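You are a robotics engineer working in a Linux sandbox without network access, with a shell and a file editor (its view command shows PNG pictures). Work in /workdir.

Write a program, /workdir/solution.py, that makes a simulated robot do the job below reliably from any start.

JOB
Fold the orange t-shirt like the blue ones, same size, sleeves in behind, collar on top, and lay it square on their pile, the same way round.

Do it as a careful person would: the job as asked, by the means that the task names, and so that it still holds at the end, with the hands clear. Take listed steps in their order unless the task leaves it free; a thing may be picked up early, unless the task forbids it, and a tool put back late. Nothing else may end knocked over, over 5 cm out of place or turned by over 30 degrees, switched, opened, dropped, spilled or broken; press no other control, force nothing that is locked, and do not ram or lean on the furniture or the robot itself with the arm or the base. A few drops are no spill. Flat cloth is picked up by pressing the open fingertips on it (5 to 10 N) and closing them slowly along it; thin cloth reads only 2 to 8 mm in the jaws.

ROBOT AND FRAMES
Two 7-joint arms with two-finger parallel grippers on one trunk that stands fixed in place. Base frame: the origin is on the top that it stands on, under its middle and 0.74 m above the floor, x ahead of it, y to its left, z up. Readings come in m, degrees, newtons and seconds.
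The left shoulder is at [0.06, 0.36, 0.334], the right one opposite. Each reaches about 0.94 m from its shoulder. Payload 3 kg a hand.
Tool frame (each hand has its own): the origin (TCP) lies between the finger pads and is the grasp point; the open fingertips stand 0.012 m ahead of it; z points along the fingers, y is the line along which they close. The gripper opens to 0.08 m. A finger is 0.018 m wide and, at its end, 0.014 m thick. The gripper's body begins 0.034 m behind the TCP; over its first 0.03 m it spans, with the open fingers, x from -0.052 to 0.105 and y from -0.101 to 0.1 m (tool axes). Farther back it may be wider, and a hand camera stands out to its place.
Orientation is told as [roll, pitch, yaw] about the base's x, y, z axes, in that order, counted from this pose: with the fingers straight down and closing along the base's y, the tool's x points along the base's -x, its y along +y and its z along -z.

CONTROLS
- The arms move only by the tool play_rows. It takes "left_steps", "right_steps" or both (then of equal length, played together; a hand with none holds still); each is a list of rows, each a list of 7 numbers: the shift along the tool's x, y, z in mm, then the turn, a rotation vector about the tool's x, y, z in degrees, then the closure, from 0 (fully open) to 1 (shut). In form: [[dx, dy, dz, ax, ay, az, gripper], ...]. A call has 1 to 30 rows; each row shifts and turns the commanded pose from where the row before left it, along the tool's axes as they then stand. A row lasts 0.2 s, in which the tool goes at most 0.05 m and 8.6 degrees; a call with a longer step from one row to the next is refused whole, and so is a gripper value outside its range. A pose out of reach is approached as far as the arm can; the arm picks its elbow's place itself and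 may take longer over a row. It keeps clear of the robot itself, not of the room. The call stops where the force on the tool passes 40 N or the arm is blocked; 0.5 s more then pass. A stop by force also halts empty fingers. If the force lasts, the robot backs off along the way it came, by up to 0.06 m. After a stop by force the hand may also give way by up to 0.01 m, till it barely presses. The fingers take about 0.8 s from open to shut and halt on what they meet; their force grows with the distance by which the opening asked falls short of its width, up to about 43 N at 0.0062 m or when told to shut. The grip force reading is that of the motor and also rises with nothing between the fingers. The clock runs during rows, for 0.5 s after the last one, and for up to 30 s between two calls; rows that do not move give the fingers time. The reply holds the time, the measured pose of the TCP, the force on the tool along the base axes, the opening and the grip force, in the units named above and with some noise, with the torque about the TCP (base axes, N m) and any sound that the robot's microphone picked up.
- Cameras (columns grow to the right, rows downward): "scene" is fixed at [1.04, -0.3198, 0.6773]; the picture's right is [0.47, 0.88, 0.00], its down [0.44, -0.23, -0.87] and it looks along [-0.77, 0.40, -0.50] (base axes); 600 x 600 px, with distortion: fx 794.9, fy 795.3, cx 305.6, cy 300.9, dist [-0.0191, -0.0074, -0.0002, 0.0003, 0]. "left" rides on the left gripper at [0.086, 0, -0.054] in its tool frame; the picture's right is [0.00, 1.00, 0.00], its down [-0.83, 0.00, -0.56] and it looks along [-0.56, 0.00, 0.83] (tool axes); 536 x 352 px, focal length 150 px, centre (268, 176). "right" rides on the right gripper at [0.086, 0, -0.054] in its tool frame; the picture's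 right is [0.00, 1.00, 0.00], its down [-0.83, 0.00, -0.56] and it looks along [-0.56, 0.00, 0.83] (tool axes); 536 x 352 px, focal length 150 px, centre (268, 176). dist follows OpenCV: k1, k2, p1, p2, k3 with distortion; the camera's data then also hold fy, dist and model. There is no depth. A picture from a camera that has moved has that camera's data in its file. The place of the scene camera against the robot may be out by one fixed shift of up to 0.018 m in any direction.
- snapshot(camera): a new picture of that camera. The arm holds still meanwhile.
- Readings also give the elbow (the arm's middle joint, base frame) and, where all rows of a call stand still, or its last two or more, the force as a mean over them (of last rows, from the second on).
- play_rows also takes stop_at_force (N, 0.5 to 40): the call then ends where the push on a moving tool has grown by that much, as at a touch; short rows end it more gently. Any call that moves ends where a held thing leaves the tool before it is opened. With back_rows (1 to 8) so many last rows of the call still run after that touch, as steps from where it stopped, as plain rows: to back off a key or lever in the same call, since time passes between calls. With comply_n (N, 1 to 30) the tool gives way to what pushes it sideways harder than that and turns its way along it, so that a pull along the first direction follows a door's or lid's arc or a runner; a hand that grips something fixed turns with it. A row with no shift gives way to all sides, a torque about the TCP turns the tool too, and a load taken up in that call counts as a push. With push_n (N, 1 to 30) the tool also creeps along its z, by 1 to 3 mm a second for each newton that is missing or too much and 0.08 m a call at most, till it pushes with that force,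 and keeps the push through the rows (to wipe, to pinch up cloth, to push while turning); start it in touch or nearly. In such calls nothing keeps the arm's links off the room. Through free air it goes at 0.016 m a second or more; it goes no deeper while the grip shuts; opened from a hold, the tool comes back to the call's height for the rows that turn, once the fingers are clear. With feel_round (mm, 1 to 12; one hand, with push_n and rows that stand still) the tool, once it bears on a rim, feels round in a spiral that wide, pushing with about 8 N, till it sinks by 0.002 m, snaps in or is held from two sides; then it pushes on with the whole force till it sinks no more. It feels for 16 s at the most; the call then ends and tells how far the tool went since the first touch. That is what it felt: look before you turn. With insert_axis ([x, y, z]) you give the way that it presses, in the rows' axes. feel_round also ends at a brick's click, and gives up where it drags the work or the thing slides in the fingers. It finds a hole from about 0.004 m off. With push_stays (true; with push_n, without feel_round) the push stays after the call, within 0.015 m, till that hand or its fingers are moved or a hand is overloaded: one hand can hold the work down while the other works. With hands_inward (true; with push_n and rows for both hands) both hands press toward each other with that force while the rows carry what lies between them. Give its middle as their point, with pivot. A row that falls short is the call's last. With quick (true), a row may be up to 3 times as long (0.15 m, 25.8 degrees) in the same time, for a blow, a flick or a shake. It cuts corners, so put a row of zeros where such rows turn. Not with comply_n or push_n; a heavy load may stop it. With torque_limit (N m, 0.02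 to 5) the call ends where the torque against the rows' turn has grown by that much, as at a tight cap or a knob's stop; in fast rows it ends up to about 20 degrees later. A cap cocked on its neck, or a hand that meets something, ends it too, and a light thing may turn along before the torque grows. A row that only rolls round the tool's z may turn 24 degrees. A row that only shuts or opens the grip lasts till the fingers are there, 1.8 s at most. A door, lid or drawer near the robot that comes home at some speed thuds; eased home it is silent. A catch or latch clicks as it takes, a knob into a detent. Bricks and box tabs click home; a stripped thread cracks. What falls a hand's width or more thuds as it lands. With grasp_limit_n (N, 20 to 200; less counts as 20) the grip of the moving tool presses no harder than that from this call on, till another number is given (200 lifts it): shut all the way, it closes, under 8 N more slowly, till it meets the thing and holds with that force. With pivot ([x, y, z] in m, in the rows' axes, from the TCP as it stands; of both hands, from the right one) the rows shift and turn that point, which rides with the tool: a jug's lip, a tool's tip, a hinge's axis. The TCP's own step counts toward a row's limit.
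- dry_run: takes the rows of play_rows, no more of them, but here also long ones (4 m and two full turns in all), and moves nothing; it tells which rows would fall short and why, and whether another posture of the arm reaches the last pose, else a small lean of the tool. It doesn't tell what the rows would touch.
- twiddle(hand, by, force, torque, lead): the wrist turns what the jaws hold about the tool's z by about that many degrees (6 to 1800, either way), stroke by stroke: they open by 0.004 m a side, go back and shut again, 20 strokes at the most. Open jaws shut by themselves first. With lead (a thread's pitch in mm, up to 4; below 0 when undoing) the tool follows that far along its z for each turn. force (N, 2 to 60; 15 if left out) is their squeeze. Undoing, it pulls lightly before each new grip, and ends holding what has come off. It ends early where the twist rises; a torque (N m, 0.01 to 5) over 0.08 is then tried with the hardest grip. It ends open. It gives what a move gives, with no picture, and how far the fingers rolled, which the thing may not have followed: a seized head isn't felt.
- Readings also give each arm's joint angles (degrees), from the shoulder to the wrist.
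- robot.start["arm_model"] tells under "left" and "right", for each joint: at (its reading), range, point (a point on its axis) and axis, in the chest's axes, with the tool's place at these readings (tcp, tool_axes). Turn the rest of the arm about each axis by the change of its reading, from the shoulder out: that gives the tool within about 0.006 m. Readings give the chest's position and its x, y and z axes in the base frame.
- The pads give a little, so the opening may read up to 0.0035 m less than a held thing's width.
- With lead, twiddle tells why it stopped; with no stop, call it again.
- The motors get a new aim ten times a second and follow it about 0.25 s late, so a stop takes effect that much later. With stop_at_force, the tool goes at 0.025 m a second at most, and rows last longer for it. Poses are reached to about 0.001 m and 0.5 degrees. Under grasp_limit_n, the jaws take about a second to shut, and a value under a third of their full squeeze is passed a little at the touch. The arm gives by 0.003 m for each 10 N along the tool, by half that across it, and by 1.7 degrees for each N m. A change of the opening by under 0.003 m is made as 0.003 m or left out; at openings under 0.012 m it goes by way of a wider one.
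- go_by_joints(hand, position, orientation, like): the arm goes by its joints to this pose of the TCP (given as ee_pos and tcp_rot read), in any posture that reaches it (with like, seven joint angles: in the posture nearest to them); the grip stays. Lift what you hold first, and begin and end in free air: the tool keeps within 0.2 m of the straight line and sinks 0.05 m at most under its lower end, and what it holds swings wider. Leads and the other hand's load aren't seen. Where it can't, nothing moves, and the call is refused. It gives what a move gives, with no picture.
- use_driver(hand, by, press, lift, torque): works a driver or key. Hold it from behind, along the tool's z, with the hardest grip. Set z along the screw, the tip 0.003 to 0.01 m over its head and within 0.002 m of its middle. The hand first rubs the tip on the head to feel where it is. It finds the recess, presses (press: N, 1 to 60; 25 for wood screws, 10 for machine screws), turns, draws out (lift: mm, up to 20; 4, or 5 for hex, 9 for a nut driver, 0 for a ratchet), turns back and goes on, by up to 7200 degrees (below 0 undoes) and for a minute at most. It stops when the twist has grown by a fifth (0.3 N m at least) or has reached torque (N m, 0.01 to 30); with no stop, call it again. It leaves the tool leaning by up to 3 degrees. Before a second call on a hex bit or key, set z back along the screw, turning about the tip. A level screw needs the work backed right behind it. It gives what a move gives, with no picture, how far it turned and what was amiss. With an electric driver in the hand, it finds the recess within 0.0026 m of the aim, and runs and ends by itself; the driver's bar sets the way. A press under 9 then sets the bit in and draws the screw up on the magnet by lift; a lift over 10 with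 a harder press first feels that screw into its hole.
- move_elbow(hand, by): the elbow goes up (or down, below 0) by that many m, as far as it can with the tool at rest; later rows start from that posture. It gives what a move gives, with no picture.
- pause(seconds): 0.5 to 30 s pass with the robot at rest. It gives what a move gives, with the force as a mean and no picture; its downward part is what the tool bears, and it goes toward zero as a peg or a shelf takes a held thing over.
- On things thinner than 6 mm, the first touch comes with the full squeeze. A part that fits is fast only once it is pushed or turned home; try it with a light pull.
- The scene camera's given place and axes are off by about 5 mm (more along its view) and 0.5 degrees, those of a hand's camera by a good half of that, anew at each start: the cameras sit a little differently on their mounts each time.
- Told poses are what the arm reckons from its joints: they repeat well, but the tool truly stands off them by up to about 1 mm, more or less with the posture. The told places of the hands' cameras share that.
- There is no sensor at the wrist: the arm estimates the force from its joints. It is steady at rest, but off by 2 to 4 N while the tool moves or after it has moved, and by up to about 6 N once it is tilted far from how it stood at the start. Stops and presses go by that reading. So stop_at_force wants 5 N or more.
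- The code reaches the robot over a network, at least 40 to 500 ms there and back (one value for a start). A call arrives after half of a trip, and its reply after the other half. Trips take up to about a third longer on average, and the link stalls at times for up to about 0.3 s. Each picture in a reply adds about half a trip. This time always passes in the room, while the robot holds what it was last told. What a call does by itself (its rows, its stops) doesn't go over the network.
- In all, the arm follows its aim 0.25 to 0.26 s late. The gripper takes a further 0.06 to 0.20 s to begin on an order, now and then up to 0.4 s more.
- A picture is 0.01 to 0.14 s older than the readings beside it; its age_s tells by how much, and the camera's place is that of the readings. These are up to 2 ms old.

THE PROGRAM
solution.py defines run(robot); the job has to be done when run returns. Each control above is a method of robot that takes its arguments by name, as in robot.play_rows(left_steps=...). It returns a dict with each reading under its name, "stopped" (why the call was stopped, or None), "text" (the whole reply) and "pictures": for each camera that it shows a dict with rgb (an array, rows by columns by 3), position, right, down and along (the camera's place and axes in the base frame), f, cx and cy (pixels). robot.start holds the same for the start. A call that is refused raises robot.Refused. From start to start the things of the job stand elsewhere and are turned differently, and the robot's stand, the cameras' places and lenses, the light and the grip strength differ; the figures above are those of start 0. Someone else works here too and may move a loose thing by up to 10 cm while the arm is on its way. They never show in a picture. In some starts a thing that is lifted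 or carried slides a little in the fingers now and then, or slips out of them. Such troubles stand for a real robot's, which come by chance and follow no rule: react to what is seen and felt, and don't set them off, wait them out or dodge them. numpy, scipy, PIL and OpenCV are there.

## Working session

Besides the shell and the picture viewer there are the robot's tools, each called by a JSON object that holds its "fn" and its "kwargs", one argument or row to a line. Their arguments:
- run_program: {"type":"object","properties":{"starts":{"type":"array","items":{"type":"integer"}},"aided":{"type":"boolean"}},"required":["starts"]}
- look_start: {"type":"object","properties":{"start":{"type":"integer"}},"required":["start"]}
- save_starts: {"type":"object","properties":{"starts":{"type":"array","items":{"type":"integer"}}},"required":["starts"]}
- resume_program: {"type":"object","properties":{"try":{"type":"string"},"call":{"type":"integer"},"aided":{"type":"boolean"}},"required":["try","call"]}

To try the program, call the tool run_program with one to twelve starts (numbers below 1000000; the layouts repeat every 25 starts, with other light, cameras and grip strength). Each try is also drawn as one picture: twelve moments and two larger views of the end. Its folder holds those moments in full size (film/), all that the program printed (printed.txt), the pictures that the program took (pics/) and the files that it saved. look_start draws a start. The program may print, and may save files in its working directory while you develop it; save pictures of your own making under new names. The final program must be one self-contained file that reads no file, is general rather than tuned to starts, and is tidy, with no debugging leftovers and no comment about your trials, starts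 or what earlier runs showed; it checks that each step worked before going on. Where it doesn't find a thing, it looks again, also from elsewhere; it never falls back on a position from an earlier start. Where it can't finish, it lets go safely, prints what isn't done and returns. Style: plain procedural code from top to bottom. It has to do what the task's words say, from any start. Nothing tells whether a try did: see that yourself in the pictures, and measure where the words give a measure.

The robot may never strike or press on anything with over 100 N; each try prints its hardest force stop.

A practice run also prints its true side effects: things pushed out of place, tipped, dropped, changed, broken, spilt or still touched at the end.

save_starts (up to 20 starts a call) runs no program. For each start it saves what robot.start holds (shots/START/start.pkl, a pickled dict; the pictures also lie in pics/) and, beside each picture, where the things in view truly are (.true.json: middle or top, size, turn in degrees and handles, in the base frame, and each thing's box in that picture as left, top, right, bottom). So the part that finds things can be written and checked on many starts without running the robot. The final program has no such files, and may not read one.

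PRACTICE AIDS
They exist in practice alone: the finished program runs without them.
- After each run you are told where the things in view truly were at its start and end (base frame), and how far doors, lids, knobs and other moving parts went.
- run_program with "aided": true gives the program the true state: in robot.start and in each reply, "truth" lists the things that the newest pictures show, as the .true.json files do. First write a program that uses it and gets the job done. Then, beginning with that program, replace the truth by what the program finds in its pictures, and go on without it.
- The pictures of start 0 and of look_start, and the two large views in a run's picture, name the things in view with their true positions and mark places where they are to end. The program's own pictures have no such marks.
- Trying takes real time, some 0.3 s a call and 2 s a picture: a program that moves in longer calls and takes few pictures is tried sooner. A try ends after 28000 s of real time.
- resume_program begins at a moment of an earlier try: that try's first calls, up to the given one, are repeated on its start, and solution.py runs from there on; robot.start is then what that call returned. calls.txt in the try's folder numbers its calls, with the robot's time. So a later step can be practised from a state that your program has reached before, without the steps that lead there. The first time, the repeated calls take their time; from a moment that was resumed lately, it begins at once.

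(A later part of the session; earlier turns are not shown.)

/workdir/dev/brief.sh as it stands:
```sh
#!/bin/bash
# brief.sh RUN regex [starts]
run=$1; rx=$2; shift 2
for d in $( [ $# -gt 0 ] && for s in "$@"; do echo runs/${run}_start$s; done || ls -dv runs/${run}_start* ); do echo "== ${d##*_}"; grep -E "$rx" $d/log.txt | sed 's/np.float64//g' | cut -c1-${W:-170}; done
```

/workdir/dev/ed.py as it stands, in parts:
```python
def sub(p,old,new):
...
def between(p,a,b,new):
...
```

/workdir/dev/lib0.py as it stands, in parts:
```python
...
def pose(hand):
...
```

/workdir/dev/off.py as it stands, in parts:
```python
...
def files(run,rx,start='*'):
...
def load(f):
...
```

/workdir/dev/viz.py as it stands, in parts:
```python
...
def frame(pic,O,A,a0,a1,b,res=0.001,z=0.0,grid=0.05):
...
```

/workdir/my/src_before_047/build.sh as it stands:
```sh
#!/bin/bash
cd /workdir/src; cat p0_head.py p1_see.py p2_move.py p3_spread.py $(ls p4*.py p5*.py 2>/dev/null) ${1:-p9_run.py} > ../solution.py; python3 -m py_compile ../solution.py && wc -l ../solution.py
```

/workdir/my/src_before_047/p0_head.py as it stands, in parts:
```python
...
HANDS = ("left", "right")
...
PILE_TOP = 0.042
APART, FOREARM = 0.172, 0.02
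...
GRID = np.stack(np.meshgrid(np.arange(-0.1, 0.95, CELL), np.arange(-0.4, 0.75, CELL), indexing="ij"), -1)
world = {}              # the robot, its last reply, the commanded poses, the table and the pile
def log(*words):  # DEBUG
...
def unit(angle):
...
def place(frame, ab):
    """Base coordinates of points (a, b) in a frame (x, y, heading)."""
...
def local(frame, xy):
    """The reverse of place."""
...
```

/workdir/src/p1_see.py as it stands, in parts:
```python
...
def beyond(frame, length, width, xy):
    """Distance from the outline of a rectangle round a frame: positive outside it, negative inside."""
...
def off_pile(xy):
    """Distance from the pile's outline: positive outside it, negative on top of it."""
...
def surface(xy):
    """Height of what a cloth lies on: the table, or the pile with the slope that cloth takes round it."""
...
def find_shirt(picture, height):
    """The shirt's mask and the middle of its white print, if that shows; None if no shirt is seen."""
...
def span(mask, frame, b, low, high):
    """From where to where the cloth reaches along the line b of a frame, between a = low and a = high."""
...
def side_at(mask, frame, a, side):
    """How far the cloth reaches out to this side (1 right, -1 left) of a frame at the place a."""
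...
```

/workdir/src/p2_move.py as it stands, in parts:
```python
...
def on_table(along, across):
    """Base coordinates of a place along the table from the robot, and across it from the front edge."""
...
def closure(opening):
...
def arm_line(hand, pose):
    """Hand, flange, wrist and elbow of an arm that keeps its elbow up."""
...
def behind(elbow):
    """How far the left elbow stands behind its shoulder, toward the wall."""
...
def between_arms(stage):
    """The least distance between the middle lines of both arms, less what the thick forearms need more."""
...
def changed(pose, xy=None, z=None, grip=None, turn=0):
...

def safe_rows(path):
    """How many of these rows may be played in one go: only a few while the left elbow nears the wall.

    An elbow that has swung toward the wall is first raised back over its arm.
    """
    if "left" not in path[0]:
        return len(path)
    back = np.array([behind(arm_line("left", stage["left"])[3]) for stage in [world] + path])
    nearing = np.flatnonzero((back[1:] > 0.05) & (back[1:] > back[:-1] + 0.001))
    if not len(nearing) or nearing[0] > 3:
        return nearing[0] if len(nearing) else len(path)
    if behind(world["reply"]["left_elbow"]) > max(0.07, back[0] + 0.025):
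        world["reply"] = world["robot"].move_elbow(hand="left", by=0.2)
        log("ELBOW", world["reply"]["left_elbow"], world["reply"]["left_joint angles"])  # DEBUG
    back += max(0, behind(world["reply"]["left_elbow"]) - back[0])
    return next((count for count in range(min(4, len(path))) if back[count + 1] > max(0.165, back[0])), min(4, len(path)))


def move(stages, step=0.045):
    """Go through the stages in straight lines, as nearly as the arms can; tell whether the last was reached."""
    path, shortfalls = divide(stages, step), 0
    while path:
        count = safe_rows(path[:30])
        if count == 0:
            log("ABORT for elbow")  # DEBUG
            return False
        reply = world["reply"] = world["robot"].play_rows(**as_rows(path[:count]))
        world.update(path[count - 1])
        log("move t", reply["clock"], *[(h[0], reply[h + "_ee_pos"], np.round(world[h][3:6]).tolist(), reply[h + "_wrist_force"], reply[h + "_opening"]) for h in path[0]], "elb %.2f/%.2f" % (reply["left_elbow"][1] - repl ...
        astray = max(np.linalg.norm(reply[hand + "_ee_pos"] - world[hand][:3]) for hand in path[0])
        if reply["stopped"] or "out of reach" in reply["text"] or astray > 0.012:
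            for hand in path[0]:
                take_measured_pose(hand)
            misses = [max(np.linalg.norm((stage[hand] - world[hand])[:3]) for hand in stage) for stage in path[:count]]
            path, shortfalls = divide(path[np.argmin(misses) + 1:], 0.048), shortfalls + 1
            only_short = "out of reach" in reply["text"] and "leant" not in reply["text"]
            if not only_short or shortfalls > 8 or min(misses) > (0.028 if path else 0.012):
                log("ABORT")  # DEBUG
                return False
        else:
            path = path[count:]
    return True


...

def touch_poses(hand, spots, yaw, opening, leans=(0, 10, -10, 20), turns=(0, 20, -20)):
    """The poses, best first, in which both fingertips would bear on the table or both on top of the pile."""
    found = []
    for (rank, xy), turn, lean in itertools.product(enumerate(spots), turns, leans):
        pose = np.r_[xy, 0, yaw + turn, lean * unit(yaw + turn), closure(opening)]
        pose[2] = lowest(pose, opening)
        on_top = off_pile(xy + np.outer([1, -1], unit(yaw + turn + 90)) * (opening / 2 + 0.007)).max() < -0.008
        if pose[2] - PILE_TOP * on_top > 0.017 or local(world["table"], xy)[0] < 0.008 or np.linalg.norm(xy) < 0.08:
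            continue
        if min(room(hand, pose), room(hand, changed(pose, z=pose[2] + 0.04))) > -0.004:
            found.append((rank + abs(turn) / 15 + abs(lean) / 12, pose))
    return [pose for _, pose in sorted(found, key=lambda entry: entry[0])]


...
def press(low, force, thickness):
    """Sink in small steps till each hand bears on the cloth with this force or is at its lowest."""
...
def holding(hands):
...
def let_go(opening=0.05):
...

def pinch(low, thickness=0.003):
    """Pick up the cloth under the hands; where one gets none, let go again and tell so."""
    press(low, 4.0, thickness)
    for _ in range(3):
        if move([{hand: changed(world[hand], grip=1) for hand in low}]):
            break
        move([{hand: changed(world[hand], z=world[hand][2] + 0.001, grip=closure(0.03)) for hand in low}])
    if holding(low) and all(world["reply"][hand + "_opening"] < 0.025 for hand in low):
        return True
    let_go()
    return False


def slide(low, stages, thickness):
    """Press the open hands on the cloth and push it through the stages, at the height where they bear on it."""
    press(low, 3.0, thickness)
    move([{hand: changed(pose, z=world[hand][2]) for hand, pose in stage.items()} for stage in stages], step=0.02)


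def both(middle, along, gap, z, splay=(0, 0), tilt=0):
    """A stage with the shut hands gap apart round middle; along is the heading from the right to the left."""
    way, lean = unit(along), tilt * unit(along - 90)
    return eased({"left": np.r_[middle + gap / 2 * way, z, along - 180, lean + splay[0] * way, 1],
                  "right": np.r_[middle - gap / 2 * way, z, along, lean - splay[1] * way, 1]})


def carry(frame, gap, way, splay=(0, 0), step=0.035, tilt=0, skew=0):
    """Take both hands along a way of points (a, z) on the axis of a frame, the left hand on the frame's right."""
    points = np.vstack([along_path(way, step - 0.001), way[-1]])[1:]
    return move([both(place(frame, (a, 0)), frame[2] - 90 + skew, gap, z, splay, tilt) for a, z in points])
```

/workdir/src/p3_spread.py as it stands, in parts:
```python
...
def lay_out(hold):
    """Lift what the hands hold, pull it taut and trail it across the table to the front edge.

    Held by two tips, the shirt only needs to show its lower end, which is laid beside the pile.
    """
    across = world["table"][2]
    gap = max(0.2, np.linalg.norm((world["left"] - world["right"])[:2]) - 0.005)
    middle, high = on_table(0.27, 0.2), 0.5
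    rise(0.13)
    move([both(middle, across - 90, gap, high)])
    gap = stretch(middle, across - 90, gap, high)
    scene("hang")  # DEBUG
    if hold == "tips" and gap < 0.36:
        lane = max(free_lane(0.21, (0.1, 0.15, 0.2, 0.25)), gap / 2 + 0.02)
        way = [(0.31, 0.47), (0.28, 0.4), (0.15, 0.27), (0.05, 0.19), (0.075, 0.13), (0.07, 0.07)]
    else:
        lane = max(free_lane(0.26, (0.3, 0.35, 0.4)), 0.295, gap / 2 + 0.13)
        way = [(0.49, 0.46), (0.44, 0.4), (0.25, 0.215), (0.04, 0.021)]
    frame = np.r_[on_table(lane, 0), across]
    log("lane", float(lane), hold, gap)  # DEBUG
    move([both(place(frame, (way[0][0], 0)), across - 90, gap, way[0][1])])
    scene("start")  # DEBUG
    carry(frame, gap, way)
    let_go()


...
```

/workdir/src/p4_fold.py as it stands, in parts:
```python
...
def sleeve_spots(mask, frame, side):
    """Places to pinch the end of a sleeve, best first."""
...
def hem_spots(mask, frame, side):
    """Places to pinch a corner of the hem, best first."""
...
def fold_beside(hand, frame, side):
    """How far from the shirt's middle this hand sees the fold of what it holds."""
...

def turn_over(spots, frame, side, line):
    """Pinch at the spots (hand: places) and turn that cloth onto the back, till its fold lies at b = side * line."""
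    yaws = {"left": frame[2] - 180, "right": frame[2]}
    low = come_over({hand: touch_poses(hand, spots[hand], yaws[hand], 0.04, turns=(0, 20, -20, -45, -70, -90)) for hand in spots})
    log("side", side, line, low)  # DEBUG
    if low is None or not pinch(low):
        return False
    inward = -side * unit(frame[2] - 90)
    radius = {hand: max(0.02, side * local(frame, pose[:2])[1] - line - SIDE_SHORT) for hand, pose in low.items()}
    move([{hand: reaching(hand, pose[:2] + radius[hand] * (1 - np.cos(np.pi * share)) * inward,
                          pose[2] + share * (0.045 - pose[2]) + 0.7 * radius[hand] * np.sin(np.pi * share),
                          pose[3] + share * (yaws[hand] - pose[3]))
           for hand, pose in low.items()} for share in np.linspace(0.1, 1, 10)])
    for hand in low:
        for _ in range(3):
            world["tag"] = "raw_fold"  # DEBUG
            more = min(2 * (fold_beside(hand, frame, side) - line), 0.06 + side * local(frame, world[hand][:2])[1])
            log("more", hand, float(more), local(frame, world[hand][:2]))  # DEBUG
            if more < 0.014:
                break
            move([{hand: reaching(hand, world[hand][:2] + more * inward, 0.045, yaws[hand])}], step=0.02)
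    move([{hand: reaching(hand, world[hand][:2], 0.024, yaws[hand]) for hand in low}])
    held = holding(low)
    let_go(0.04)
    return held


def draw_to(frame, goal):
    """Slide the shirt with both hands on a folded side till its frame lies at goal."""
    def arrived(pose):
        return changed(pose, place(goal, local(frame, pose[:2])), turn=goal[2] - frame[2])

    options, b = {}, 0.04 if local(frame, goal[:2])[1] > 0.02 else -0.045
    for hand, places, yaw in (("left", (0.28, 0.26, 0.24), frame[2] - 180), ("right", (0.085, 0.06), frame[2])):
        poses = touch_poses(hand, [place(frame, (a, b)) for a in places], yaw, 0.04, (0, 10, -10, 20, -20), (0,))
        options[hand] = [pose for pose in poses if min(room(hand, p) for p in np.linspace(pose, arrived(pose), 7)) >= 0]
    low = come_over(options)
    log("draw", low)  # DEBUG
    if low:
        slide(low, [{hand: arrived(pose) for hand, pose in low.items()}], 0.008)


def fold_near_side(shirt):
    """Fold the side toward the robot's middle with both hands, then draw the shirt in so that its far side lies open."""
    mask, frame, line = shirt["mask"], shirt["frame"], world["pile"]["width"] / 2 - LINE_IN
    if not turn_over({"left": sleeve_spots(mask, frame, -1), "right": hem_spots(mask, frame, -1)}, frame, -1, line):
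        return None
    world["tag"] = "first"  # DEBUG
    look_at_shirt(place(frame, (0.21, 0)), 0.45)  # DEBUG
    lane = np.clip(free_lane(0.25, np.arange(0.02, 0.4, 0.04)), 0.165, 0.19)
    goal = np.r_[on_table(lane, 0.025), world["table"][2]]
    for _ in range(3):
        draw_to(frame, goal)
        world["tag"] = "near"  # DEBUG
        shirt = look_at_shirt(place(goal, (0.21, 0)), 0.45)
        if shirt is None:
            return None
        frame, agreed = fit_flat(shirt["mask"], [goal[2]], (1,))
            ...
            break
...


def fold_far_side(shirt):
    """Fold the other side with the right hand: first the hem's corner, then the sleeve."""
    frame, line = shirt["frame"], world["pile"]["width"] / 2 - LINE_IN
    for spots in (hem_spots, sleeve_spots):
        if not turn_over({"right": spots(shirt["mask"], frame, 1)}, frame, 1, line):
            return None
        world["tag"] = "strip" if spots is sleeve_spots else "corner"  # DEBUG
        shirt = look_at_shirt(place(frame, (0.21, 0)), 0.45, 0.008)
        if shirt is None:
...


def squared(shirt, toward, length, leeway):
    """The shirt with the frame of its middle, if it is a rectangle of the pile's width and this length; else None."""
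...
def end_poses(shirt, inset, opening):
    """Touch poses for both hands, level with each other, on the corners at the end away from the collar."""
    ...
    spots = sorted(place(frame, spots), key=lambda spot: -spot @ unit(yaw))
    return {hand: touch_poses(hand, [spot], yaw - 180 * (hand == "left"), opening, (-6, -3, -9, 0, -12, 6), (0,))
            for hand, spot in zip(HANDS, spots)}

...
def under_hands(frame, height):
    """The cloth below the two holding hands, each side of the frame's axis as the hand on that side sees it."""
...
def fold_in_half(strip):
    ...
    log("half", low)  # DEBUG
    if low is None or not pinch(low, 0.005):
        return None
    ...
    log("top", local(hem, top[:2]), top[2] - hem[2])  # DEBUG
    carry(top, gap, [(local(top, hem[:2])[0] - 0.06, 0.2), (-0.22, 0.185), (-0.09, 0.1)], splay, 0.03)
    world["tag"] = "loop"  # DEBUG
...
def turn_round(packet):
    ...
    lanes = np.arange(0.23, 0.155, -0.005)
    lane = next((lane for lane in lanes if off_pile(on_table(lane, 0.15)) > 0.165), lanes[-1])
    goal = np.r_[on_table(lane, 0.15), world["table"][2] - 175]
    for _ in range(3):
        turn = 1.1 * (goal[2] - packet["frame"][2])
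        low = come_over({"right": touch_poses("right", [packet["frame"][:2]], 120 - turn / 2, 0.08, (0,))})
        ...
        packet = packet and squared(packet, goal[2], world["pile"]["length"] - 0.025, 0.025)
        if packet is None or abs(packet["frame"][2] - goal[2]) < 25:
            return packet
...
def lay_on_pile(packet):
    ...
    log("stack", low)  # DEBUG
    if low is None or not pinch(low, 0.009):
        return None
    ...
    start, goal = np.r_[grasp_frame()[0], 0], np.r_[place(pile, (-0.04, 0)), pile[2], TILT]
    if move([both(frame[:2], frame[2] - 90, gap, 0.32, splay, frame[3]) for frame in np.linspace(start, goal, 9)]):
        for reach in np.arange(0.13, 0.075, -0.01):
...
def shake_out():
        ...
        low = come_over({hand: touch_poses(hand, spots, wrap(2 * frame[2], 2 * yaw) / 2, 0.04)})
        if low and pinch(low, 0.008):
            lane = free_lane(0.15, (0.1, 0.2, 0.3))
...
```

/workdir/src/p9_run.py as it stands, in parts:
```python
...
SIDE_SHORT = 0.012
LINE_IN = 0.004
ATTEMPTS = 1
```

View /workdir/my/a.png

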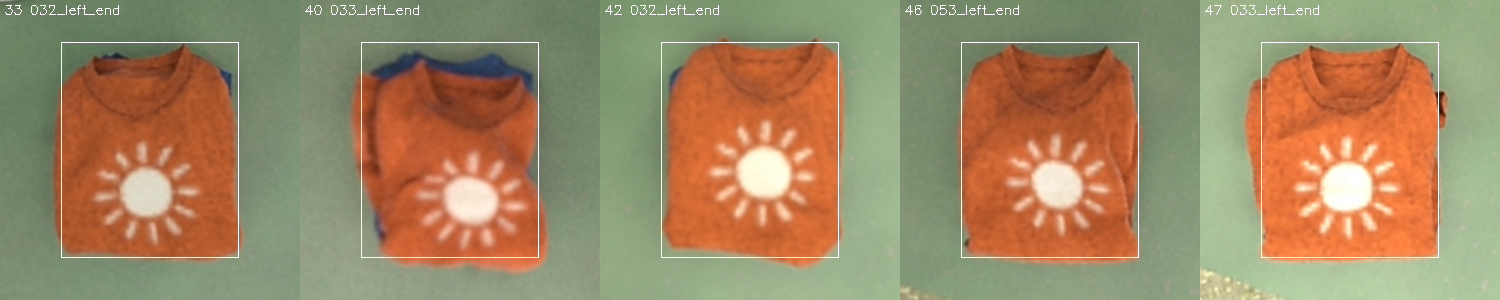

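```bash
cd /workdir; cat > dev/ab.py <<'E'
import sys,re,glob
for d in sorted(glob.glob(f'/workdir/runs/{sys.argv[1]}_start*')):
    L=open(d+'/log.txt').read().split('\n'); ctx=''
    for i,l in enumerate(L):
        if re.match(r'STEP|lane|side|draw|half|stack|spots|top|crease|reach',l): ctx=re.sub(r'[\[{].*','',l)[:22]
        if l.startswith('move t'): mv=l
        if l.startswith('ABORT'):
            hs=re.findall(r"\('(\w)', \[([^\]]*)\], \[([^\]]*)\]",mv); j=re.search(r'(elb \S+) j (.*) ap (\S+) (.*)',mv)
            why=re.sub(r"hand out of reach, approached as far as the arm can: row \d+ |the arm |and \S+ degrees|\['|\[\"",'',j.group(4))
            print(d.split('start')[-1],ctx,l[6:],*[f"{h}({','.join('%.2f'%float(x) for x in p.split(','))}|{','.join('%d'%float(x) for x in o.split(','))})" for h,p,o in hs],j.group(1),j.group(2).replace(' ',''),j.group(3),why[:110])
E
python3 dev/ab.py 050; for s in 46 32 33 26; do echo $s; grep -oE 'elb [0-9.]+/[0-9.]+|^lane.*|^ELBOW' runs/050_start$s/log.txt | awk '/^elb/{split($2,a,"/"); if(a[1]>0.46) printf "%s ",$2; next} /^lane/{printf "\n%s %.2f %s %.2f: ",$1,$2,$3,$4; next} {printf "E "}'; echo; done
```

```text
26 lane 0.33 hem 0.33  l(0.31,0.37,0.46|-135,2,8) r(0.08,0.14,0.47|45,4,-10) elb 0.57/0.43 [12,-56,-12,-129][12,-37,57,16] 0.175 the left forearm leant on something, up to 59 N', 'stopped in row 3 (left hand): was blocked (forearm on somet
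26 lane 0.33 hem 0.248  l(0.26,0.37,0.46|-135,24,13) r(0.09,0.20,0.46|45,3,-15) elb 0.58/0.43 [19,-53,-19,-125][11,-24,64,22] 0.175 the left forearm leant on something, up to 68 N', 'stopped in row 3 (left hand): was blocked (forearm on somet
32 lane 0.33 hem 0.208 for elbow l(0.35,0.21,0.49|-135,0,5) r(0.20,0.06,0.49|45,3,-6) elb 0.46/0.51 [6,-44,13,-120][37,-28,26,13] 0.214 []
32 lane 0.33 hem 0.208 for elbow l(0.35,0.21,0.49|-135,0,5) r(0.20,0.06,0.49|45,3,-6) elb 0.48/0.51 [14,-44,8,-116][23,-32,35,8] 0.214 []
32 draw   l(0.16,0.05,0.11|-45,8,-7) r(0.30,-0.09,0.12|135,8,-7) elb 0.18/0.24 [-39,13,104,36][-69,12,110,-90] 0.191 left (row 3: would meet the other arm; short by 0.013 m )']
36 lane 0.295 hem 0.254  l(0.23,0.36,0.46|-135,28,20) r(0.05,0.18,0.46|45,2,-9) elb 0.57/0.43 [12,-53,-18,-129][26,-17,57,33] 0.175 the left forearm leant on something, up to 20 N', 'stopped in row 3 (left hand): was blocked (forearm on somet
40 lane 0.295 hem 0.279  l(0.24,0.37,0.46|-135,27,16) r(0.04,0.18,0.46|45,2,-9) elb 0.58/0.43 [17,-54,-21,-126][41,-14,46,38] 0.175 the left forearm leant on something, up to 23 N', 'stopped in row 3 (left hand): was blocked (forearm on somet
40 draw   l(0.16,0.04,0.10|-45,7,-7) r(0.30,-0.09,0.12|135,7,-7) elb 0.21/0.24 [34,-2,39,18][-58,31,89,-60] 0.191 left (row 3: would meet the other arm; short by 0.025 m )']
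46 lane 0.295 hem 0.279  l(0.29,0.31,0.47|-135,20,19) r(0.09,0.12,0.47|45,3,-9) elb 0.60/0.43 [32,-55,-20,-114][77,-19,8,38] 0.175 the left forearm leant on something, up to 91 N', 'stopped in row 3 (left hand): was blocked (forearm on somet
46 lane 0.296 side 0.332  l(0.31,0.33,0.47|-135,19,12) r(0.07,0.10,0.47|45,1,-6) elb 0.60/0.43 [38,-54,-24,-112][61,-22,23,35] 0.175 the left forearm leant on something, up to 196 N', 'stopped in row 3 (left hand): was blocked (forearm on some
46 lane 0.295 hem 0.285  l(0.28,0.32,0.47|-135,23,17) r(0.08,0.13,0.47|45,2,-8) elb 0.58/0.43 [26,-53,-18,-119][35,-25,43,27] 0.175 the left forearm leant on something, up to 90 N', 'stopped in row 3 (left hand): was blocked (forearm on somet
47 draw   l(0.15,0.02,0.02|-45,0,0) r(0.28,-0.12,0.05|135,1,2) elb 0.20/0.24 [-51,-27,142,-24][22,10,18,-69] 0.189 left (row 1: would meet the robot's body; short by 0.034 m )"]
46

lane 0.15 tips 0.26: 
lane 0.29 hem 0.24: 0.51/0.49 0.56/0.43 E 
lane 0.30 hem 0.33: 0.47/0.43 E 
lane 0.29 hem 0.28: 0.57/0.49 0.60/0.43 0.51/0.42 E 
lane 0.30 side 0.33: 0.58/0.47 0.60/0.43 E 0.48/0.43 E 
lane 0.29 hem 0.28: 0.56/0.48 0.58/0.43 0.50/0.42 E 
32

lane 0.33 tips 0.29: 
lane 0.33 hem 0.21: 0.53/0.47 E 0.47/0.43 E 
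lane 0.33 hem 0.21: 0.48/0.51 0.56/0.47 E 0.47/0.43 E 
33

lane 0.16 tips 0.28: 
lane 0.29 hem 0.26: 0.51/0.48 0.57/0.43 E E 
26

lane 0.16 tips 0.24: 
lane 0.33 hem 0.21: 0.51/0.48 0.57/0.43 E 
lane 0.33 hem 0.33: 0.54/0.49 0.57/0.43 E E 
lane 0.33 hem 0.25: 0.53/0.48 0.58/0.43 E 
```

```bash
cd /workdir; for s in 25 29 33 36 40 42 46 47; do echo $s $(grep '^more' runs/050_start$s/log.txt | awk '{printf "%s%.3f ", substr($2,1,1),$3}') $(grep -E '^lane' runs/050_start$s/log.txt | wc -l) lays; done; W=150 dev/brief.sh 050 '^(box|out |half|top)' 29; cat > my/t3.py <<'E'
import sys; sys.path.insert(0,'/workdir/dev')
from off import *
for s in (25,36):
    f=files('050','turned',s)[-1]; p=load(f); load(files('050','pile',s)[-1])
    pk=squared(find_shirt(p,surface(GRID)+0.015),-40,0.2,0.03); print(pk['frame'],local(S.world['table'],pk['frame'][:2]))
    o=end_poses(pk,0.007,0.06)
    for h in HANDS: print(h,[np.round(np.r_[q[:2],q[4:6]],2).tolist() for q in o[h]])
    print([[round(between_arms({'left':l,'right':r}),3) for r in o['right']] for l in o['left']])
E
python3 my/t3.py;  H=0.26 FLOW=1 python3 dev/close.py 050 'near|strip|out|packet|turned' 260 6 40 29
```

```text
25 l-0.012 r0.007 r-0.007 r0.009 2 lays
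29 l-0.009 r-0.013 r0.013 r0.002 2 lays
33 l-0.006 r0.001 r0.004 r0.008 2 lays
36 l-0.008 r0.004 r0.003 r-0.016 2 lays
40 l-0.004 r0.015 r-0.005 r0.003 r-0.021 2 lays
42 l-0.022 r-0.020 r0.002 r-0.007 2 lays
46 l-0.023 r-0.009 r0.025 r-0.003 r0.002 6 lays
47 l-0.012 r0.009 r0.008 r-0.018 2 lays
== start29
box [0.267, 0.023, 134.644] 0.408 0.171 out 0.009 in -0.019 [0.422, 0.183]
out [-0.018, -0.031] 134.644
box [0.275, 0.055, 136.121] 0.406 0.172 out 0.008 in -0.018 [0.419, 0.181]
out [-0.001, 0.003] 136.121
half {'l': [0.465, -0.034, 0.014, -133.879, 2.079, 2.162, 0.375], 'r': [0.372, -0.131, 0.015, 46.121, -8.318, -8.65, 0.375]}
[  0.345  -0.011 -54.664] [0.142 0.236]
left [[0.35, 0.1, -0.0, -0.0], [0.35, 0.1, 2.45, 1.74], [0.35, 0.1, -4.89, -3.47]]
right [[0.24, 0.02, 0.0, 0.0], [0.24, 0.02, -2.45, -1.74], [0.24, 0.02, -4.89, -3.47], [0.24, 0.02, 4.89, 3.47], [0.24, 0.02, -7.34, -5.21], [0.24, 0.02, -9.79, -6.94]]
[[np.float64(0.126), np.float64(0.134), np.float64(0.144), np.float64(0.109), np.float64(0.152), np.float64(0.16)], [np.float64(0.132), np.float64(0.141), np.float64(0.151), np.float64(0.115), np.float64(0.159), np.float64(0.167)], [np.float64(0.113), np.float64(0.121), np.float64(0.13), np.float64(0.094), np.float64(0.138), np.float64(0.146)]]
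[  0.333  -0.013 -55.56 ] [0.147 0.226]
left [[0.33, 0.1, -0.0, -0.0], [0.33, 0.1, 2.47, 1.7], [0.33, 0.1, -4.95, -3.39]]
right [[0.22, 0.03, 0.0, 0.0], [0.22, 0.03, -2.47, -1.7], [0.22, 0.03, -4.95, -3.39], [0.22, 0.03, 4.95, 3.39], [0.22, 0.03, -7.42, -5.09], [0.22, 0.03, -9.9, -6.79]]
[[np.float64(0.123), np.float64(0.132), np.float64(0.141), np.float64(0.107), np.float64(0.149), np.float64(0.157)], [np.float64(0.13), np.float64(0.139), np.float64(0.148), np.float64(0.113), np.float64(0.157), np.float64(0.165)], [np.float64(0.111), np.float64(0.12), np.float64(0.128), np.float64(0.091), np.float64(0.136), np.float64(0.144)]]
```

View /workdir/my/a.png

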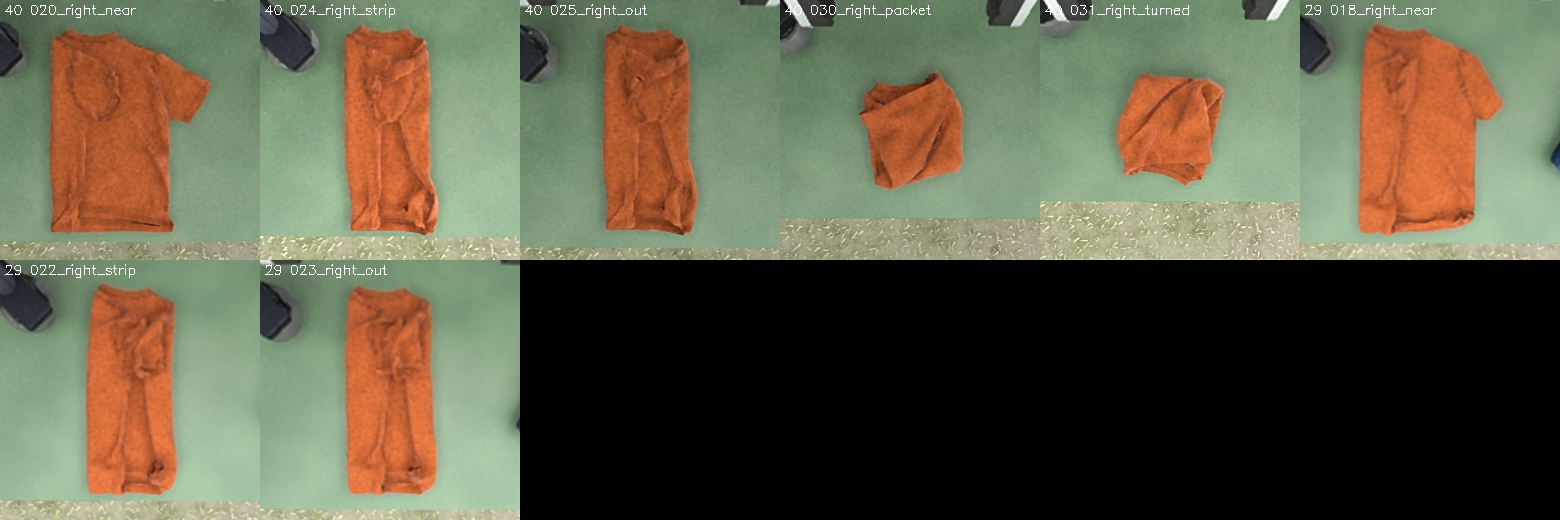

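```bash
cd /workdir; W=150 dev/brief.sh 050 '^(top)' | tr '\n' ' '; grep -A12 '^half' runs/050_start29/log.txt | grep -oE "\('[lr]', \[[^]]*\], \[[^]]*\], \[[^]]*\], [0-9.]+\)" | tail -6 | cut -c1-100; export WIN=0.08,0.38,-0.43,0.0 COLS=6 RES=0.0014; python3 dev/seq.py 050 '4[06]' 'out|up|loop|packet'
```

```text
== start25 top [0.248, -0.008] 3.91 == start26 == start29 == start32 == start33 top [0.234, -0.007] 4.64 == start36 top [0.23, -0.003] 2.213 == start40 top [0.237, 0.003] 5.729 == start42 top [0.265, 0.003] -0.15 == start46 top [0.26, -0.004] -0.266 == start47 top [0.265, 0.004] 2.14 ('l', [0.4655, -0.0333, 0.0171], [-134.0, 2.0, 2.0], [0.1, -0.2, 8.8], 0.0)
('r', [0.372, -0.1307, 0.018], [46.0, -8.0, -9.0], [-2.1, -0.4, 6.9], 0.0025)
('l', [0.4654, -0.0332, 0.018], [-134.0, 2.0, 2.0], [1.1, -0.9, 1.8], 0.0499)
('r', [0.3722, -0.1308, 0.0203], [46.0, -8.0, -9.0], [-0.9, -2.0, 0.6], 0.0502)
('l', [0.466, -0.0333, 0.1214], [-134.0, 2.0, 2.0], [2.3, 0.4, 1.9], 0.0502)
('r', [0.3721, -0.1312, 0.1191], [46.0, -8.0, -9.0], [-0.7, -1.1, -0.7], 0.0505)
```

View /workdir/my/a.png

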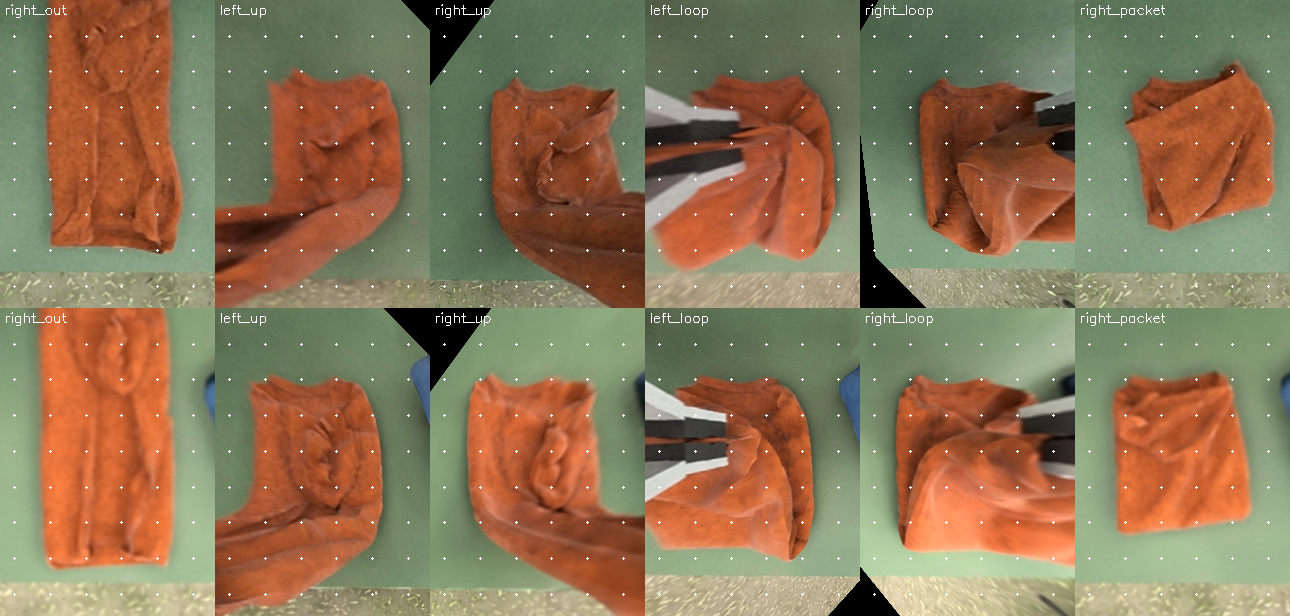

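```bash
cd /workdir; cat > dev/slip.py <<'E'
import sys,re,glob
for run in sys.argv[1:]:
  for d in sorted(glob.glob(f'/workdir/runs/{run}_start*')):
    ctx=''; prev={}; ev=[]; n=0
    for l in open(d+'/log.txt'):
        if re.match(r'STEP|lane|side|draw|half|stack|spots|top|crease|reach|pull',l): ctx=l.split()[0]
        if l.startswith('move t'):
            for h,p,o in re.findall(r"\('(\w)', \[([^\]]*)\], \[[^\]]*\], \[[^\]]*\], ([0-9.e-]+)\)",l):
                o=float(o); q=prev.get(h,1)
                if 0.0009<q<0.025 and o<=0.0009: ev.append(f"{l.split()[2]}:{h}:{ctx}:{q*1000:.1f}mm")
                if q>0.025 and o<=0.0009: ev.append(f"{l.split()[2]}:{h}:{ctx}:MISS")
                n+= q>0.025 and o<0.025
                prev[h]=o
    if ev: print(d.split('/')[-1],n,*ev)
E
python3 dev/slip.py 044 045 050; grep -h -iE 'slip|slid|left the' runs/0{44,45,50}_*/log.txt | sed 's/.* ap [0-9.]* //' | sort | uniq -c | head
```

```text
045_start32 18 52.8:l:pull:5.4mm
050_start29 10 239.8:l:half:MISS
      1 ['stopped in row 1 (left hand): the held thing left the tool; the commanded pose is now the measured one']
```

```bash
cd /workdir; awk '/^half/{on=1} /^STEP turn/{on=0} on&&/^move t/' runs/050_start40/log.txt | python3 -c "
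import sys,re
for l in sys.stdin:
    print(l.split()[2],*[(h,p.split(',')[2],f.split(',')[2],o) for h,p,f,o in re.findall(r\"\('(\w)', \[([^\]]*)\], \[[^\]]*\], \[([^\]]*)\], ([0-9.e-]+)\)\",l)])" | tr -d "'" | sed -n 4,16p; python3 - <<'E'
import pickle,glob,cv2,numpy as np
fs=sorted(glob.glob('/workdir/runs/050_start40/v*_up.pkl')+glob.glob('/workdir/runs/050_start40/v*_loop.pkl'))
ims=[pickle.load(open(f,'rb'))['pic']['rgb'][...,::-1] for f in fs]
cv2.imwrite('/workdir/my/a.png',np.vstack([np.hstack(ims[:2]),np.hstack(ims[2:])]))
E
```

```text
311.8 (l,  0.0162,  3.2, 0.0504)
312.9 (l,  0.0157,  5.1, 0.0506)
315.2 (l,  0.0155,  5.8, 0.0042) (r,  0.0198,  3.0, 0.0031)
318.8 (l,  0.1993,  -0.6, 0.004) (r,  0.1994,  -0.5, 0.0031)
322.9 (l,  0.0997,  0.2, 0.004) (r,  0.0997,  -0.9, 0.0031)
326.3 (l,  0.0348,  0.1, 0.004) (r,  0.0343,  -0.4, 0.0029)
327.7 (l,  0.0349,  -0.3, 0.04) (r,  0.0344,  -0.6, 0.0398)
330.6 (l,  0.1195,  -0.6, 0.04) (r,  0.1198,  -0.6, 0.0398)
334.0 (l,  0.3289,  -2.2, 0.0801)
341.1 (r,  0.3298,  -0.6, 0.0799)
344.8 (r,  0.2999,  0.9, 0.0799)
```

View /workdir/my/a.png

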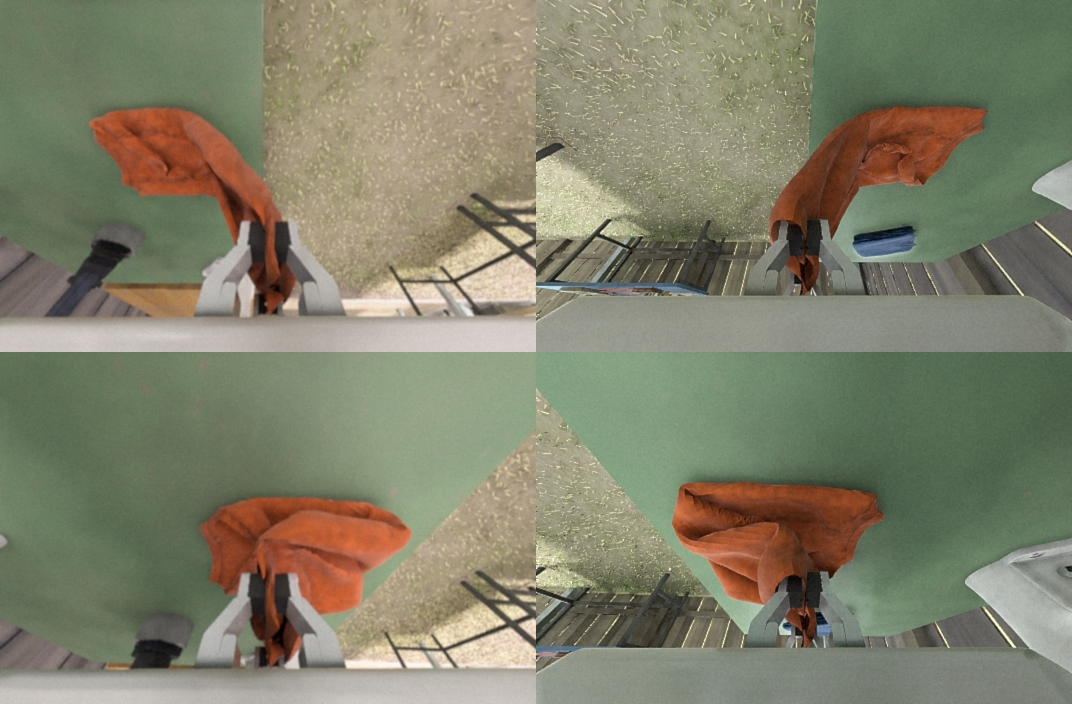

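```bash
cd /workdir; grep -H 'still there' runs/0{3,4,5}*/log.txt | awk '$4<0.62{print $1,$3,$4}' | sed 's/runs.//;s/.log.txt:still//' | tr '\n' ';'; echo; python3 - <<'E'
import sys; sys.path.insert(0,'/workdir/dev')
from ed import *
between('p2_move.py','def safe_rows','def move(','''def safe_rows(path):
    """How many of these rows may be played in one go: only a few while the left elbow is near the wall.

    An elbow that has swung toward the wall is first raised back over its arm.
    """
    if "left" not in path[0]:
        return len(path)
    back = np.array([behind(arm_line("left", stage["left"])[3]) for stage in [world] + path])
    near = np.flatnonzero(back > 0.04)
    if not len(near) or near[0] > 3:
        return near[0] - 1 if len(near) else len(path)
    if behind(world["reply"]["left_elbow"]) > max(0.1, back[0] + 0.02):
        world["reply"] = world["robot"].move_elbow(hand="left", by=0.2)
        log("ELBOW", world["reply"]["left_elbow"], world["reply"]["left_joint angles"])  # DEBUG
    count = int((0.18 - behind(world["reply"]["left_elbow"])) / 0.03)
    return min(len(path), max(count, int(back[1] < back[0] + 0.002)))


''')
sub('p2_move.py','''def touch_poses(hand, spots, yaw, opening, leans=(0, 10, -10, 20), turns=(0, 20, -20)):''','''def touch_poses(hand, spots, yaw, opening, leans=(0, 10, -10, 20), turns=(0, 20, -20), tilt=(0, 0)):''')
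sub('p2_move.py','lean * unit(yaw + turn), closure(opening)]','lean * unit(yaw + turn) + tilt, closure(opening)]')
sub('p2_move.py','''        if pose[2] - PILE_TOP * on_top > 0.017 or local''','''        gaping = pose[2] - PILE_TOP * on_top > 0.017 + 0.0008 * np.linalg.norm(tilt)
        if gaping or local''')
between('p2_move.py','def pinch(','def slide(','''def pinch(low, force=4.0, thickness=0.003):
    """Pick up the cloth under the hands; a hand that gets none tries once more, harder. Tell whether all hold it."""
    for _ in range(2):
        press(low, force, thickness)
        for _ in range(3):
            if move([{hand: changed(world[hand], grip=1) for hand in low}]):
                break
            move([{hand: changed(world[hand], z=world[hand][2] + 0.001, grip=closure(0.03)) for hand in low}])
        low = {hand: changed(pose, z=pose[2] - 0.001) for hand, pose in low.items()
               if not holding([hand]) or world["reply"][hand + "_opening"] > 0.025}
        if not low:
            return True
        force += 3
        log("MISSED", *low)  # DEBUG
    let_go()
    return False


''')
sub('p3_spread.py','''    move([both(place(frame, (way[0][0], 0)), across - 90, gap, way[0][1])])
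''','''    start = np.linspace(np.r_[middle, high], np.r_[place(frame, (way[0][0], 0)), way[0][1]], 9)
    move([both(point[:2], across - 90, gap, point[2]) for point in start[1:]])
''')
sub('p3_spread.py','[(0.49, 0.46), (0.44, 0.4),','[(0.48, 0.46), (0.43, 0.4),')
# side folds
sub('p4_fold.py','''def turn_over(spots, frame, side, line):
    """Pinch at the spots (hand: places) and turn that cloth onto the back, till its fold lies at b = side * line."""''','''def turn_over(spots, lines, frame, side):
    """Pinch at each hand's spots and turn that cloth onto the back, till its fold lies at b = side * that hand's line."""''')
sub('p4_fold.py','log("side", side, line, low)','log("side", side, lines, low)')
sub('p4_fold.py','[1] - line - SIDE_SHORT)','[1] - lines[hand] - SIDE_SHORT)')
sub('p4_fold.py','(fold_beside(hand, frame, side) - line)','(fold_beside(hand, frame, side) - lines[hand])')
sub('p4_fold.py','''world["pile"]["width"] / 2 - LINE_IN
    if not turn_over({"left": sleeve_spots(mask, frame, -1), "right": hem_spots(mask, frame, -1)}, frame, -1, line):''','''world["pile"]["width"] / 2 - 0.005
    spots = {"left": sleeve_spots(mask, frame, -1), "right": hem_spots(mask, frame, -1)}
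    if not turn_over(spots, {"left": line + 0.002, "right": line - 0.003}, frame, -1):''')
between('p4_fold.py','''    frame, line = shirt["frame"], world["pile"]["width"] / 2 - LINE_IN
    for spots in''','''        world["tag"] = "strip"''','''    frame, width = shirt["frame"], world["pile"]["width"]
    near = [np.mean([side_at(shirt["mask"], frame, a, -1) for a in places]) for places in ((0.04, 0.08), (0.24, 0.3))]
    lines = np.clip(width - np.array([0.025, 0.016]) - near, width / 2 - 0.022, width / 2)
    for spots, line in zip((hem_spots, sleeve_spots), lines):
        if not turn_over({"right": spots(shirt["mask"], frame, 1)}, {"right": line}, frame, 1):
            return None
''')
sub('p4_fold.py','else -0.045\n','else -0.035\n')
sub('p4_fold.py','(("left", (0.28, 0.26, 0.24), frame[2] - 180), ("right", (0.085, 0.06), frame[2]))','(("left", (0.26, 0.28, 0.24), frame[2] - 180), ("right", (0.065, 0.05), frame[2]))')
# end pinch
sub('p4_fold.py','''    return {hand: touch_poses(hand, [spot], yaw - 180 * (hand == "left"), opening, (-6, -3, -9, 0, -12, 6), (0,))
''','''    leans, tilt = (-6, -3, -9, 0, -12, -15, 6, -18), -2.5 * unit(frame[2])
    return {hand: touch_poses(hand, [spot], yaw - 180 * (hand == "left"), opening, leans, (0,), tilt)
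''')
sub('p4_fold.py','pinch(low, 0.005)','pinch(low, 8.0, 0.004)')
sub('p4_fold.py','pinch(low, 0.009)','pinch(low, 6.0, 0.008)')
sub('p4_fold.py','pinch(low, 0.008)','pinch(low, 4.0, 0.008)')
between('p4_fold.py','''    carry(top, gap, [(local(top, hem[:2])[0] - 0.06''','''    let_go(0.04)
    world["tag"] = "packet"''','''    way = [(local(top, hem[:2])[0] - 0.06, 0.2), (-0.22, 0.185), (-0.13, 0.115), (-0.075, 0.065)]
    carry(top, gap, way, splay, 0.03)
    ends, skew = np.full(2, -0.075), 0.0
    for _ in range(2):
        world["tag"] = "loop"  # DEBUG
        loop = under_hands(top, 0.015)
        crease = np.nan_to_num([span(loop, top, b, -0.32, -0.1)[0] for b in (0.06, -0.06)], nan=-0.23)
        wanted = min(CREASE - world["pile"]["length"], np.min(crease + (-0.022 - ends) / 2))
        more = np.clip(1.7 * (max(wanted, crease.max()) - crease), 0, -0.015 - ends)
        log("crease", crease, ends, more)  # DEBUG
        ends += more
        skew = np.degrees((ends[0] - ends[1]) / gap)
        move([both(place(top, (ends.mean(), 0)), top[2] - 90 + skew, gap, 0.065, splay)], step=0.02)
    move([both(place(top, (ends.mean(), 0)), top[2] - 90 + skew, gap, 0.035, splay)], step=0.02)
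''')
sub('p2_move.py',', tilt=0, skew=0):',', tilt=0):')
sub('p2_move.py','frame[2] - 90 + skew, gap','frame[2] - 90, gap')
sub('p4_fold.py','turn = 1.1 * (goal','turn = 1.03 * (goal')
sub('p4_fold.py','- goal[2]) < 25:','- goal[2]) < 14:')
sub('p4_fold.py','''    lane = next((lane for lane in lanes if off_pile(on_table(lane, 0.15)) > 0.165), lanes[-1])''','''    lane = next((lane for lane in lanes if off_pile(on_table(lane, (0.15, 0.25))).min() > 0.165 + (lane - 0.17) / 2), lanes[-1])''') if 0 else None
sub('p9_run.py','LINE_IN = 0.004','CREASE = 0.01')
E
src/build.sh; cat > my/t4.py <<'E'
import sys,json,os; sys.path.insert(0,'/workdir/dev')
from off import *
S.world['table']=np.r_[0.388*unit(-45),135]
J=json.load(open(glob.glob('shots/0/pics/*scene*.true.json')[0])); print(str(J)[:600])
E
python3 my/t4.py
```

```text
030_start1 right 0.544;030_start12 left 0.597;032_start12 left 0.585;040_start36 left 0.568;045_start38 left 0.596;
1184 ../solution.py
{'time_s': 0.0, 'things': [{'name': 'orange t-shirt', 'centre': [0.247, -0.043, 0.026], 'corners': [[0.145, -0.094, 0.008], [0.298, -0.148, 0.005], [0.347, -0.034, 0.031], [0.244, 0.092, 0.007]], 'top_z': 0.073, 'own_corners': [[0.24, -0.026, 0.001], [0.221, -0.09, 0.001], [0.211, -0.131, 0.005], [0.254, 0.055, 0.001]], 'lies_open': 0.24, 'neck': [0.164, -0.123, 0.001], 'box': [138, 384, 311, 494]}, {'name': 'folded blue t-shirt', 'centre': [0.373, 0.261, 0.031], 'size': [0.189, 0.229, 0.021], 'yaw': 66.0, 'tilt': 0, 'foot_top_z': [0.021, 0.042], 'box': [386, 364, 549, 470]}, {'name': 'folded 
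```

```bash
cd /workdir; cat > my/t4.py <<'E'
import sys,json,os; sys.path.insert(0,'/workdir/dev')
from off import *
S.world['table']=np.r_[0.388*unit(-45),135]
def piles():
    for s in range(25):
        J=[json.load(open(f)) for f in glob.glob(f'shots/{s}/pics/*.true.json')]
        t=max((t for j in J for t in j['things'] if 'blue' in t['name']),key=lambda t:t['centre'][2])
        yield s,dict(frame=np.r_[t['centre'][:2],t['yaw']+90],length=0.232,width=0.19)
if __name__=='__main__':
  for s,p in piles():
    S.world['pile']=p
    lanes = np.arange(0.23, 0.155, -0.005)
    lane = next((lane for lane in lanes if off_pile(on_table(lane, 0.15)) > 0.165), lanes[-1])
    res=[]
    for dh in (-13,0,13):
      for dl in (-0.012,0.012):
        f=np.r_[on_table(lane+dl,0.145),-40+dh]
        o=end_poses(dict(mask=beyond(f,0.21,0.175,GRID)<0,frame=f),0.007,0.06)
        res.append(sum(between_arms({'left':l,'right':r})>APART for l in o['left'] for r in o['right']))
    print(s,'%.3f'%lane,res,end=' | ')
E
python3 my/t4.py
```

```text
0 0.230 [np.int64(3), np.int64(3), np.int64(5), np.int64(5), np.int64(1), np.int64(5)] | 1 0.205 [np.int64(5), np.int64(3), np.int64(3), np.int64(5), np.int64(3), np.int64(1)] | 2 0.230 [np.int64(27), np.int64(23), np.int64(34), np.int64(34), np.int64(10), np.int64(27)] | 3 0.230 [np.int64(27), np.int64(23), np.int64(34), np.int64(34), np.int64(10), np.int64(27)] | 4 0.230 [np.int64(27), np.int64(23), np.int64(34), np.int64(34), np.int64(10), np.int64(27)] | 5 0.230 [np.int64(27), np.int64(23), np.int64(34), np.int64(34), np.int64(10), np.int64(27)] | 6 0.230 [np.int64(27), np.int64(23), np.int64(34), np.int64(34), np.int64(10), np.int64(27)] | 7 0.230 [np.int64(27), np.int64(23), np.int64(34), np.int64(34), np.int64(10), np.int64(27)] | 8 0.165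 [np.int64(1), np.int64(5), np.int64(0), np.int64(0), 0, np.int64(0)] | 9 0.230 [np.int64(27), np.int64(23), np.int64(34), np.int64(34), np.int64(10), np.int64(27)] | 10 0.230 [np.int64(27), np.int64(23), np.int64(34), np.int64(34), np.int64(10), np.int64(27)] | 11 0.225 [np.int64(4), np.int64(3), np.int64(5), np.int64(5), np.int64(6), np.int64(5)] | 12 0.230 [np.int64(27), np.int64(3), np.int64(34), np.int64(34), np.int64(10), np.int64(27)] | 13 0.230 [np.int64(27), np.int64(23), np.int64(34), np.int64(34), np.int64(10), np.int64(27)] | 14 0.230 [np.int64(27), np.int64(23), np.int64(34), np.int64(34), np.int64(10), np.int64(27)] | 15 0.230 [np.int64(27), np.int64(23), np.int64(34), np.int64(34), np.int64(10), np.int64(27)] | 16 0.230 [np.int64(27), np.int64(23), np.int64(34), np.int64(34), np.int64(10), np.int64(27)] | 17 0.230 [np.int64(27), np.int64(23), np.int64(34), np.int64(34), np.int64(10), np.int64(27)] | 18 0.200 [np.int64(5), np.int64(4), np.int64(3), np.int64(5), np.int64(1), np.int64(3)] | 19 0.230 [np.int64(27), np.int64(23), np.int64(34), np.int64(34), np.int64(10), np.int64(27)] | 20 0.230 [np.int64(27), np.int64(23), np.int64(34), np.int64(34), np.int64(10), np.int64(27)] | 21 0.215 [np.int64(5), np.int64(3), np.int64(5), np.int64(5), np.int64(0), np.int64(3)] | 22 0.185 [np.int64(5), np.int64(5), np.int64(0), np.int64(3), np.int64(0), np.int64(0)] | 23 0.230 [np.int64(27), np.int64(23), np.int64(34), np.int64(34), np.int64(10), np.int64(27)] | 24 0.230 [np.int64(27), np.int64(23), np.int64(34), np.int64(34), np.int64(10), np.int64(27)] | 
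```

```bash
cd /workdir; cat > my/t5.py <<'E'
import sys; sys.path.insert(0,'/workdir/my')
from t4 import *
for s,p in piles():
    if s not in (0,1,8,18,21,22): continue
    S.world['pile']=p
    lanes = np.arange(0.23, 0.155, -0.005)
    lane = next((lane for lane in lanes if off_pile(on_table(lane, 0.15)) > 0.15), lanes[-1])
    res=[]
    for dh in (-13,0,13):
      for dl in (-0.012,0.012):
        f=np.r_[on_table(lane+dl,0.145),-40+dh]
        o=end_poses(dict(mask=beyond(f,0.21,0.175,GRID)<0,frame=f),0.007,0.06)
        res.append('%d/%d/%d'%(len(o['left']),len(o['right']),sum(between_arms({'left':l,'right':r})>APART for l in o['left'] for r in o['right'])))
    print(s,'%.3f'%lane,*res)
E
python3 my/t5.py
```

```text
0 0.230 3/8/3 3/8/3 3/8/5 3/8/5 3/6/1 3/8/5
1 0.220 3/8/5 3/8/3 3/8/5 3/8/5 3/5/0 3/8/5
8 0.180 3/8/5 3/8/5 3/3/0 3/7/3 3/1/0 3/3/0
18 0.215 3/8/5 3/8/3 3/8/5 3/8/5 7/4/6 3/7/3
21 0.230 3/8/3 3/8/3 3/8/5 3/8/5 3/6/1 3/8/5
22 0.205 3/8/5 0/8/0 3/7/3 3/8/5 3/3/0 3/6/1
```

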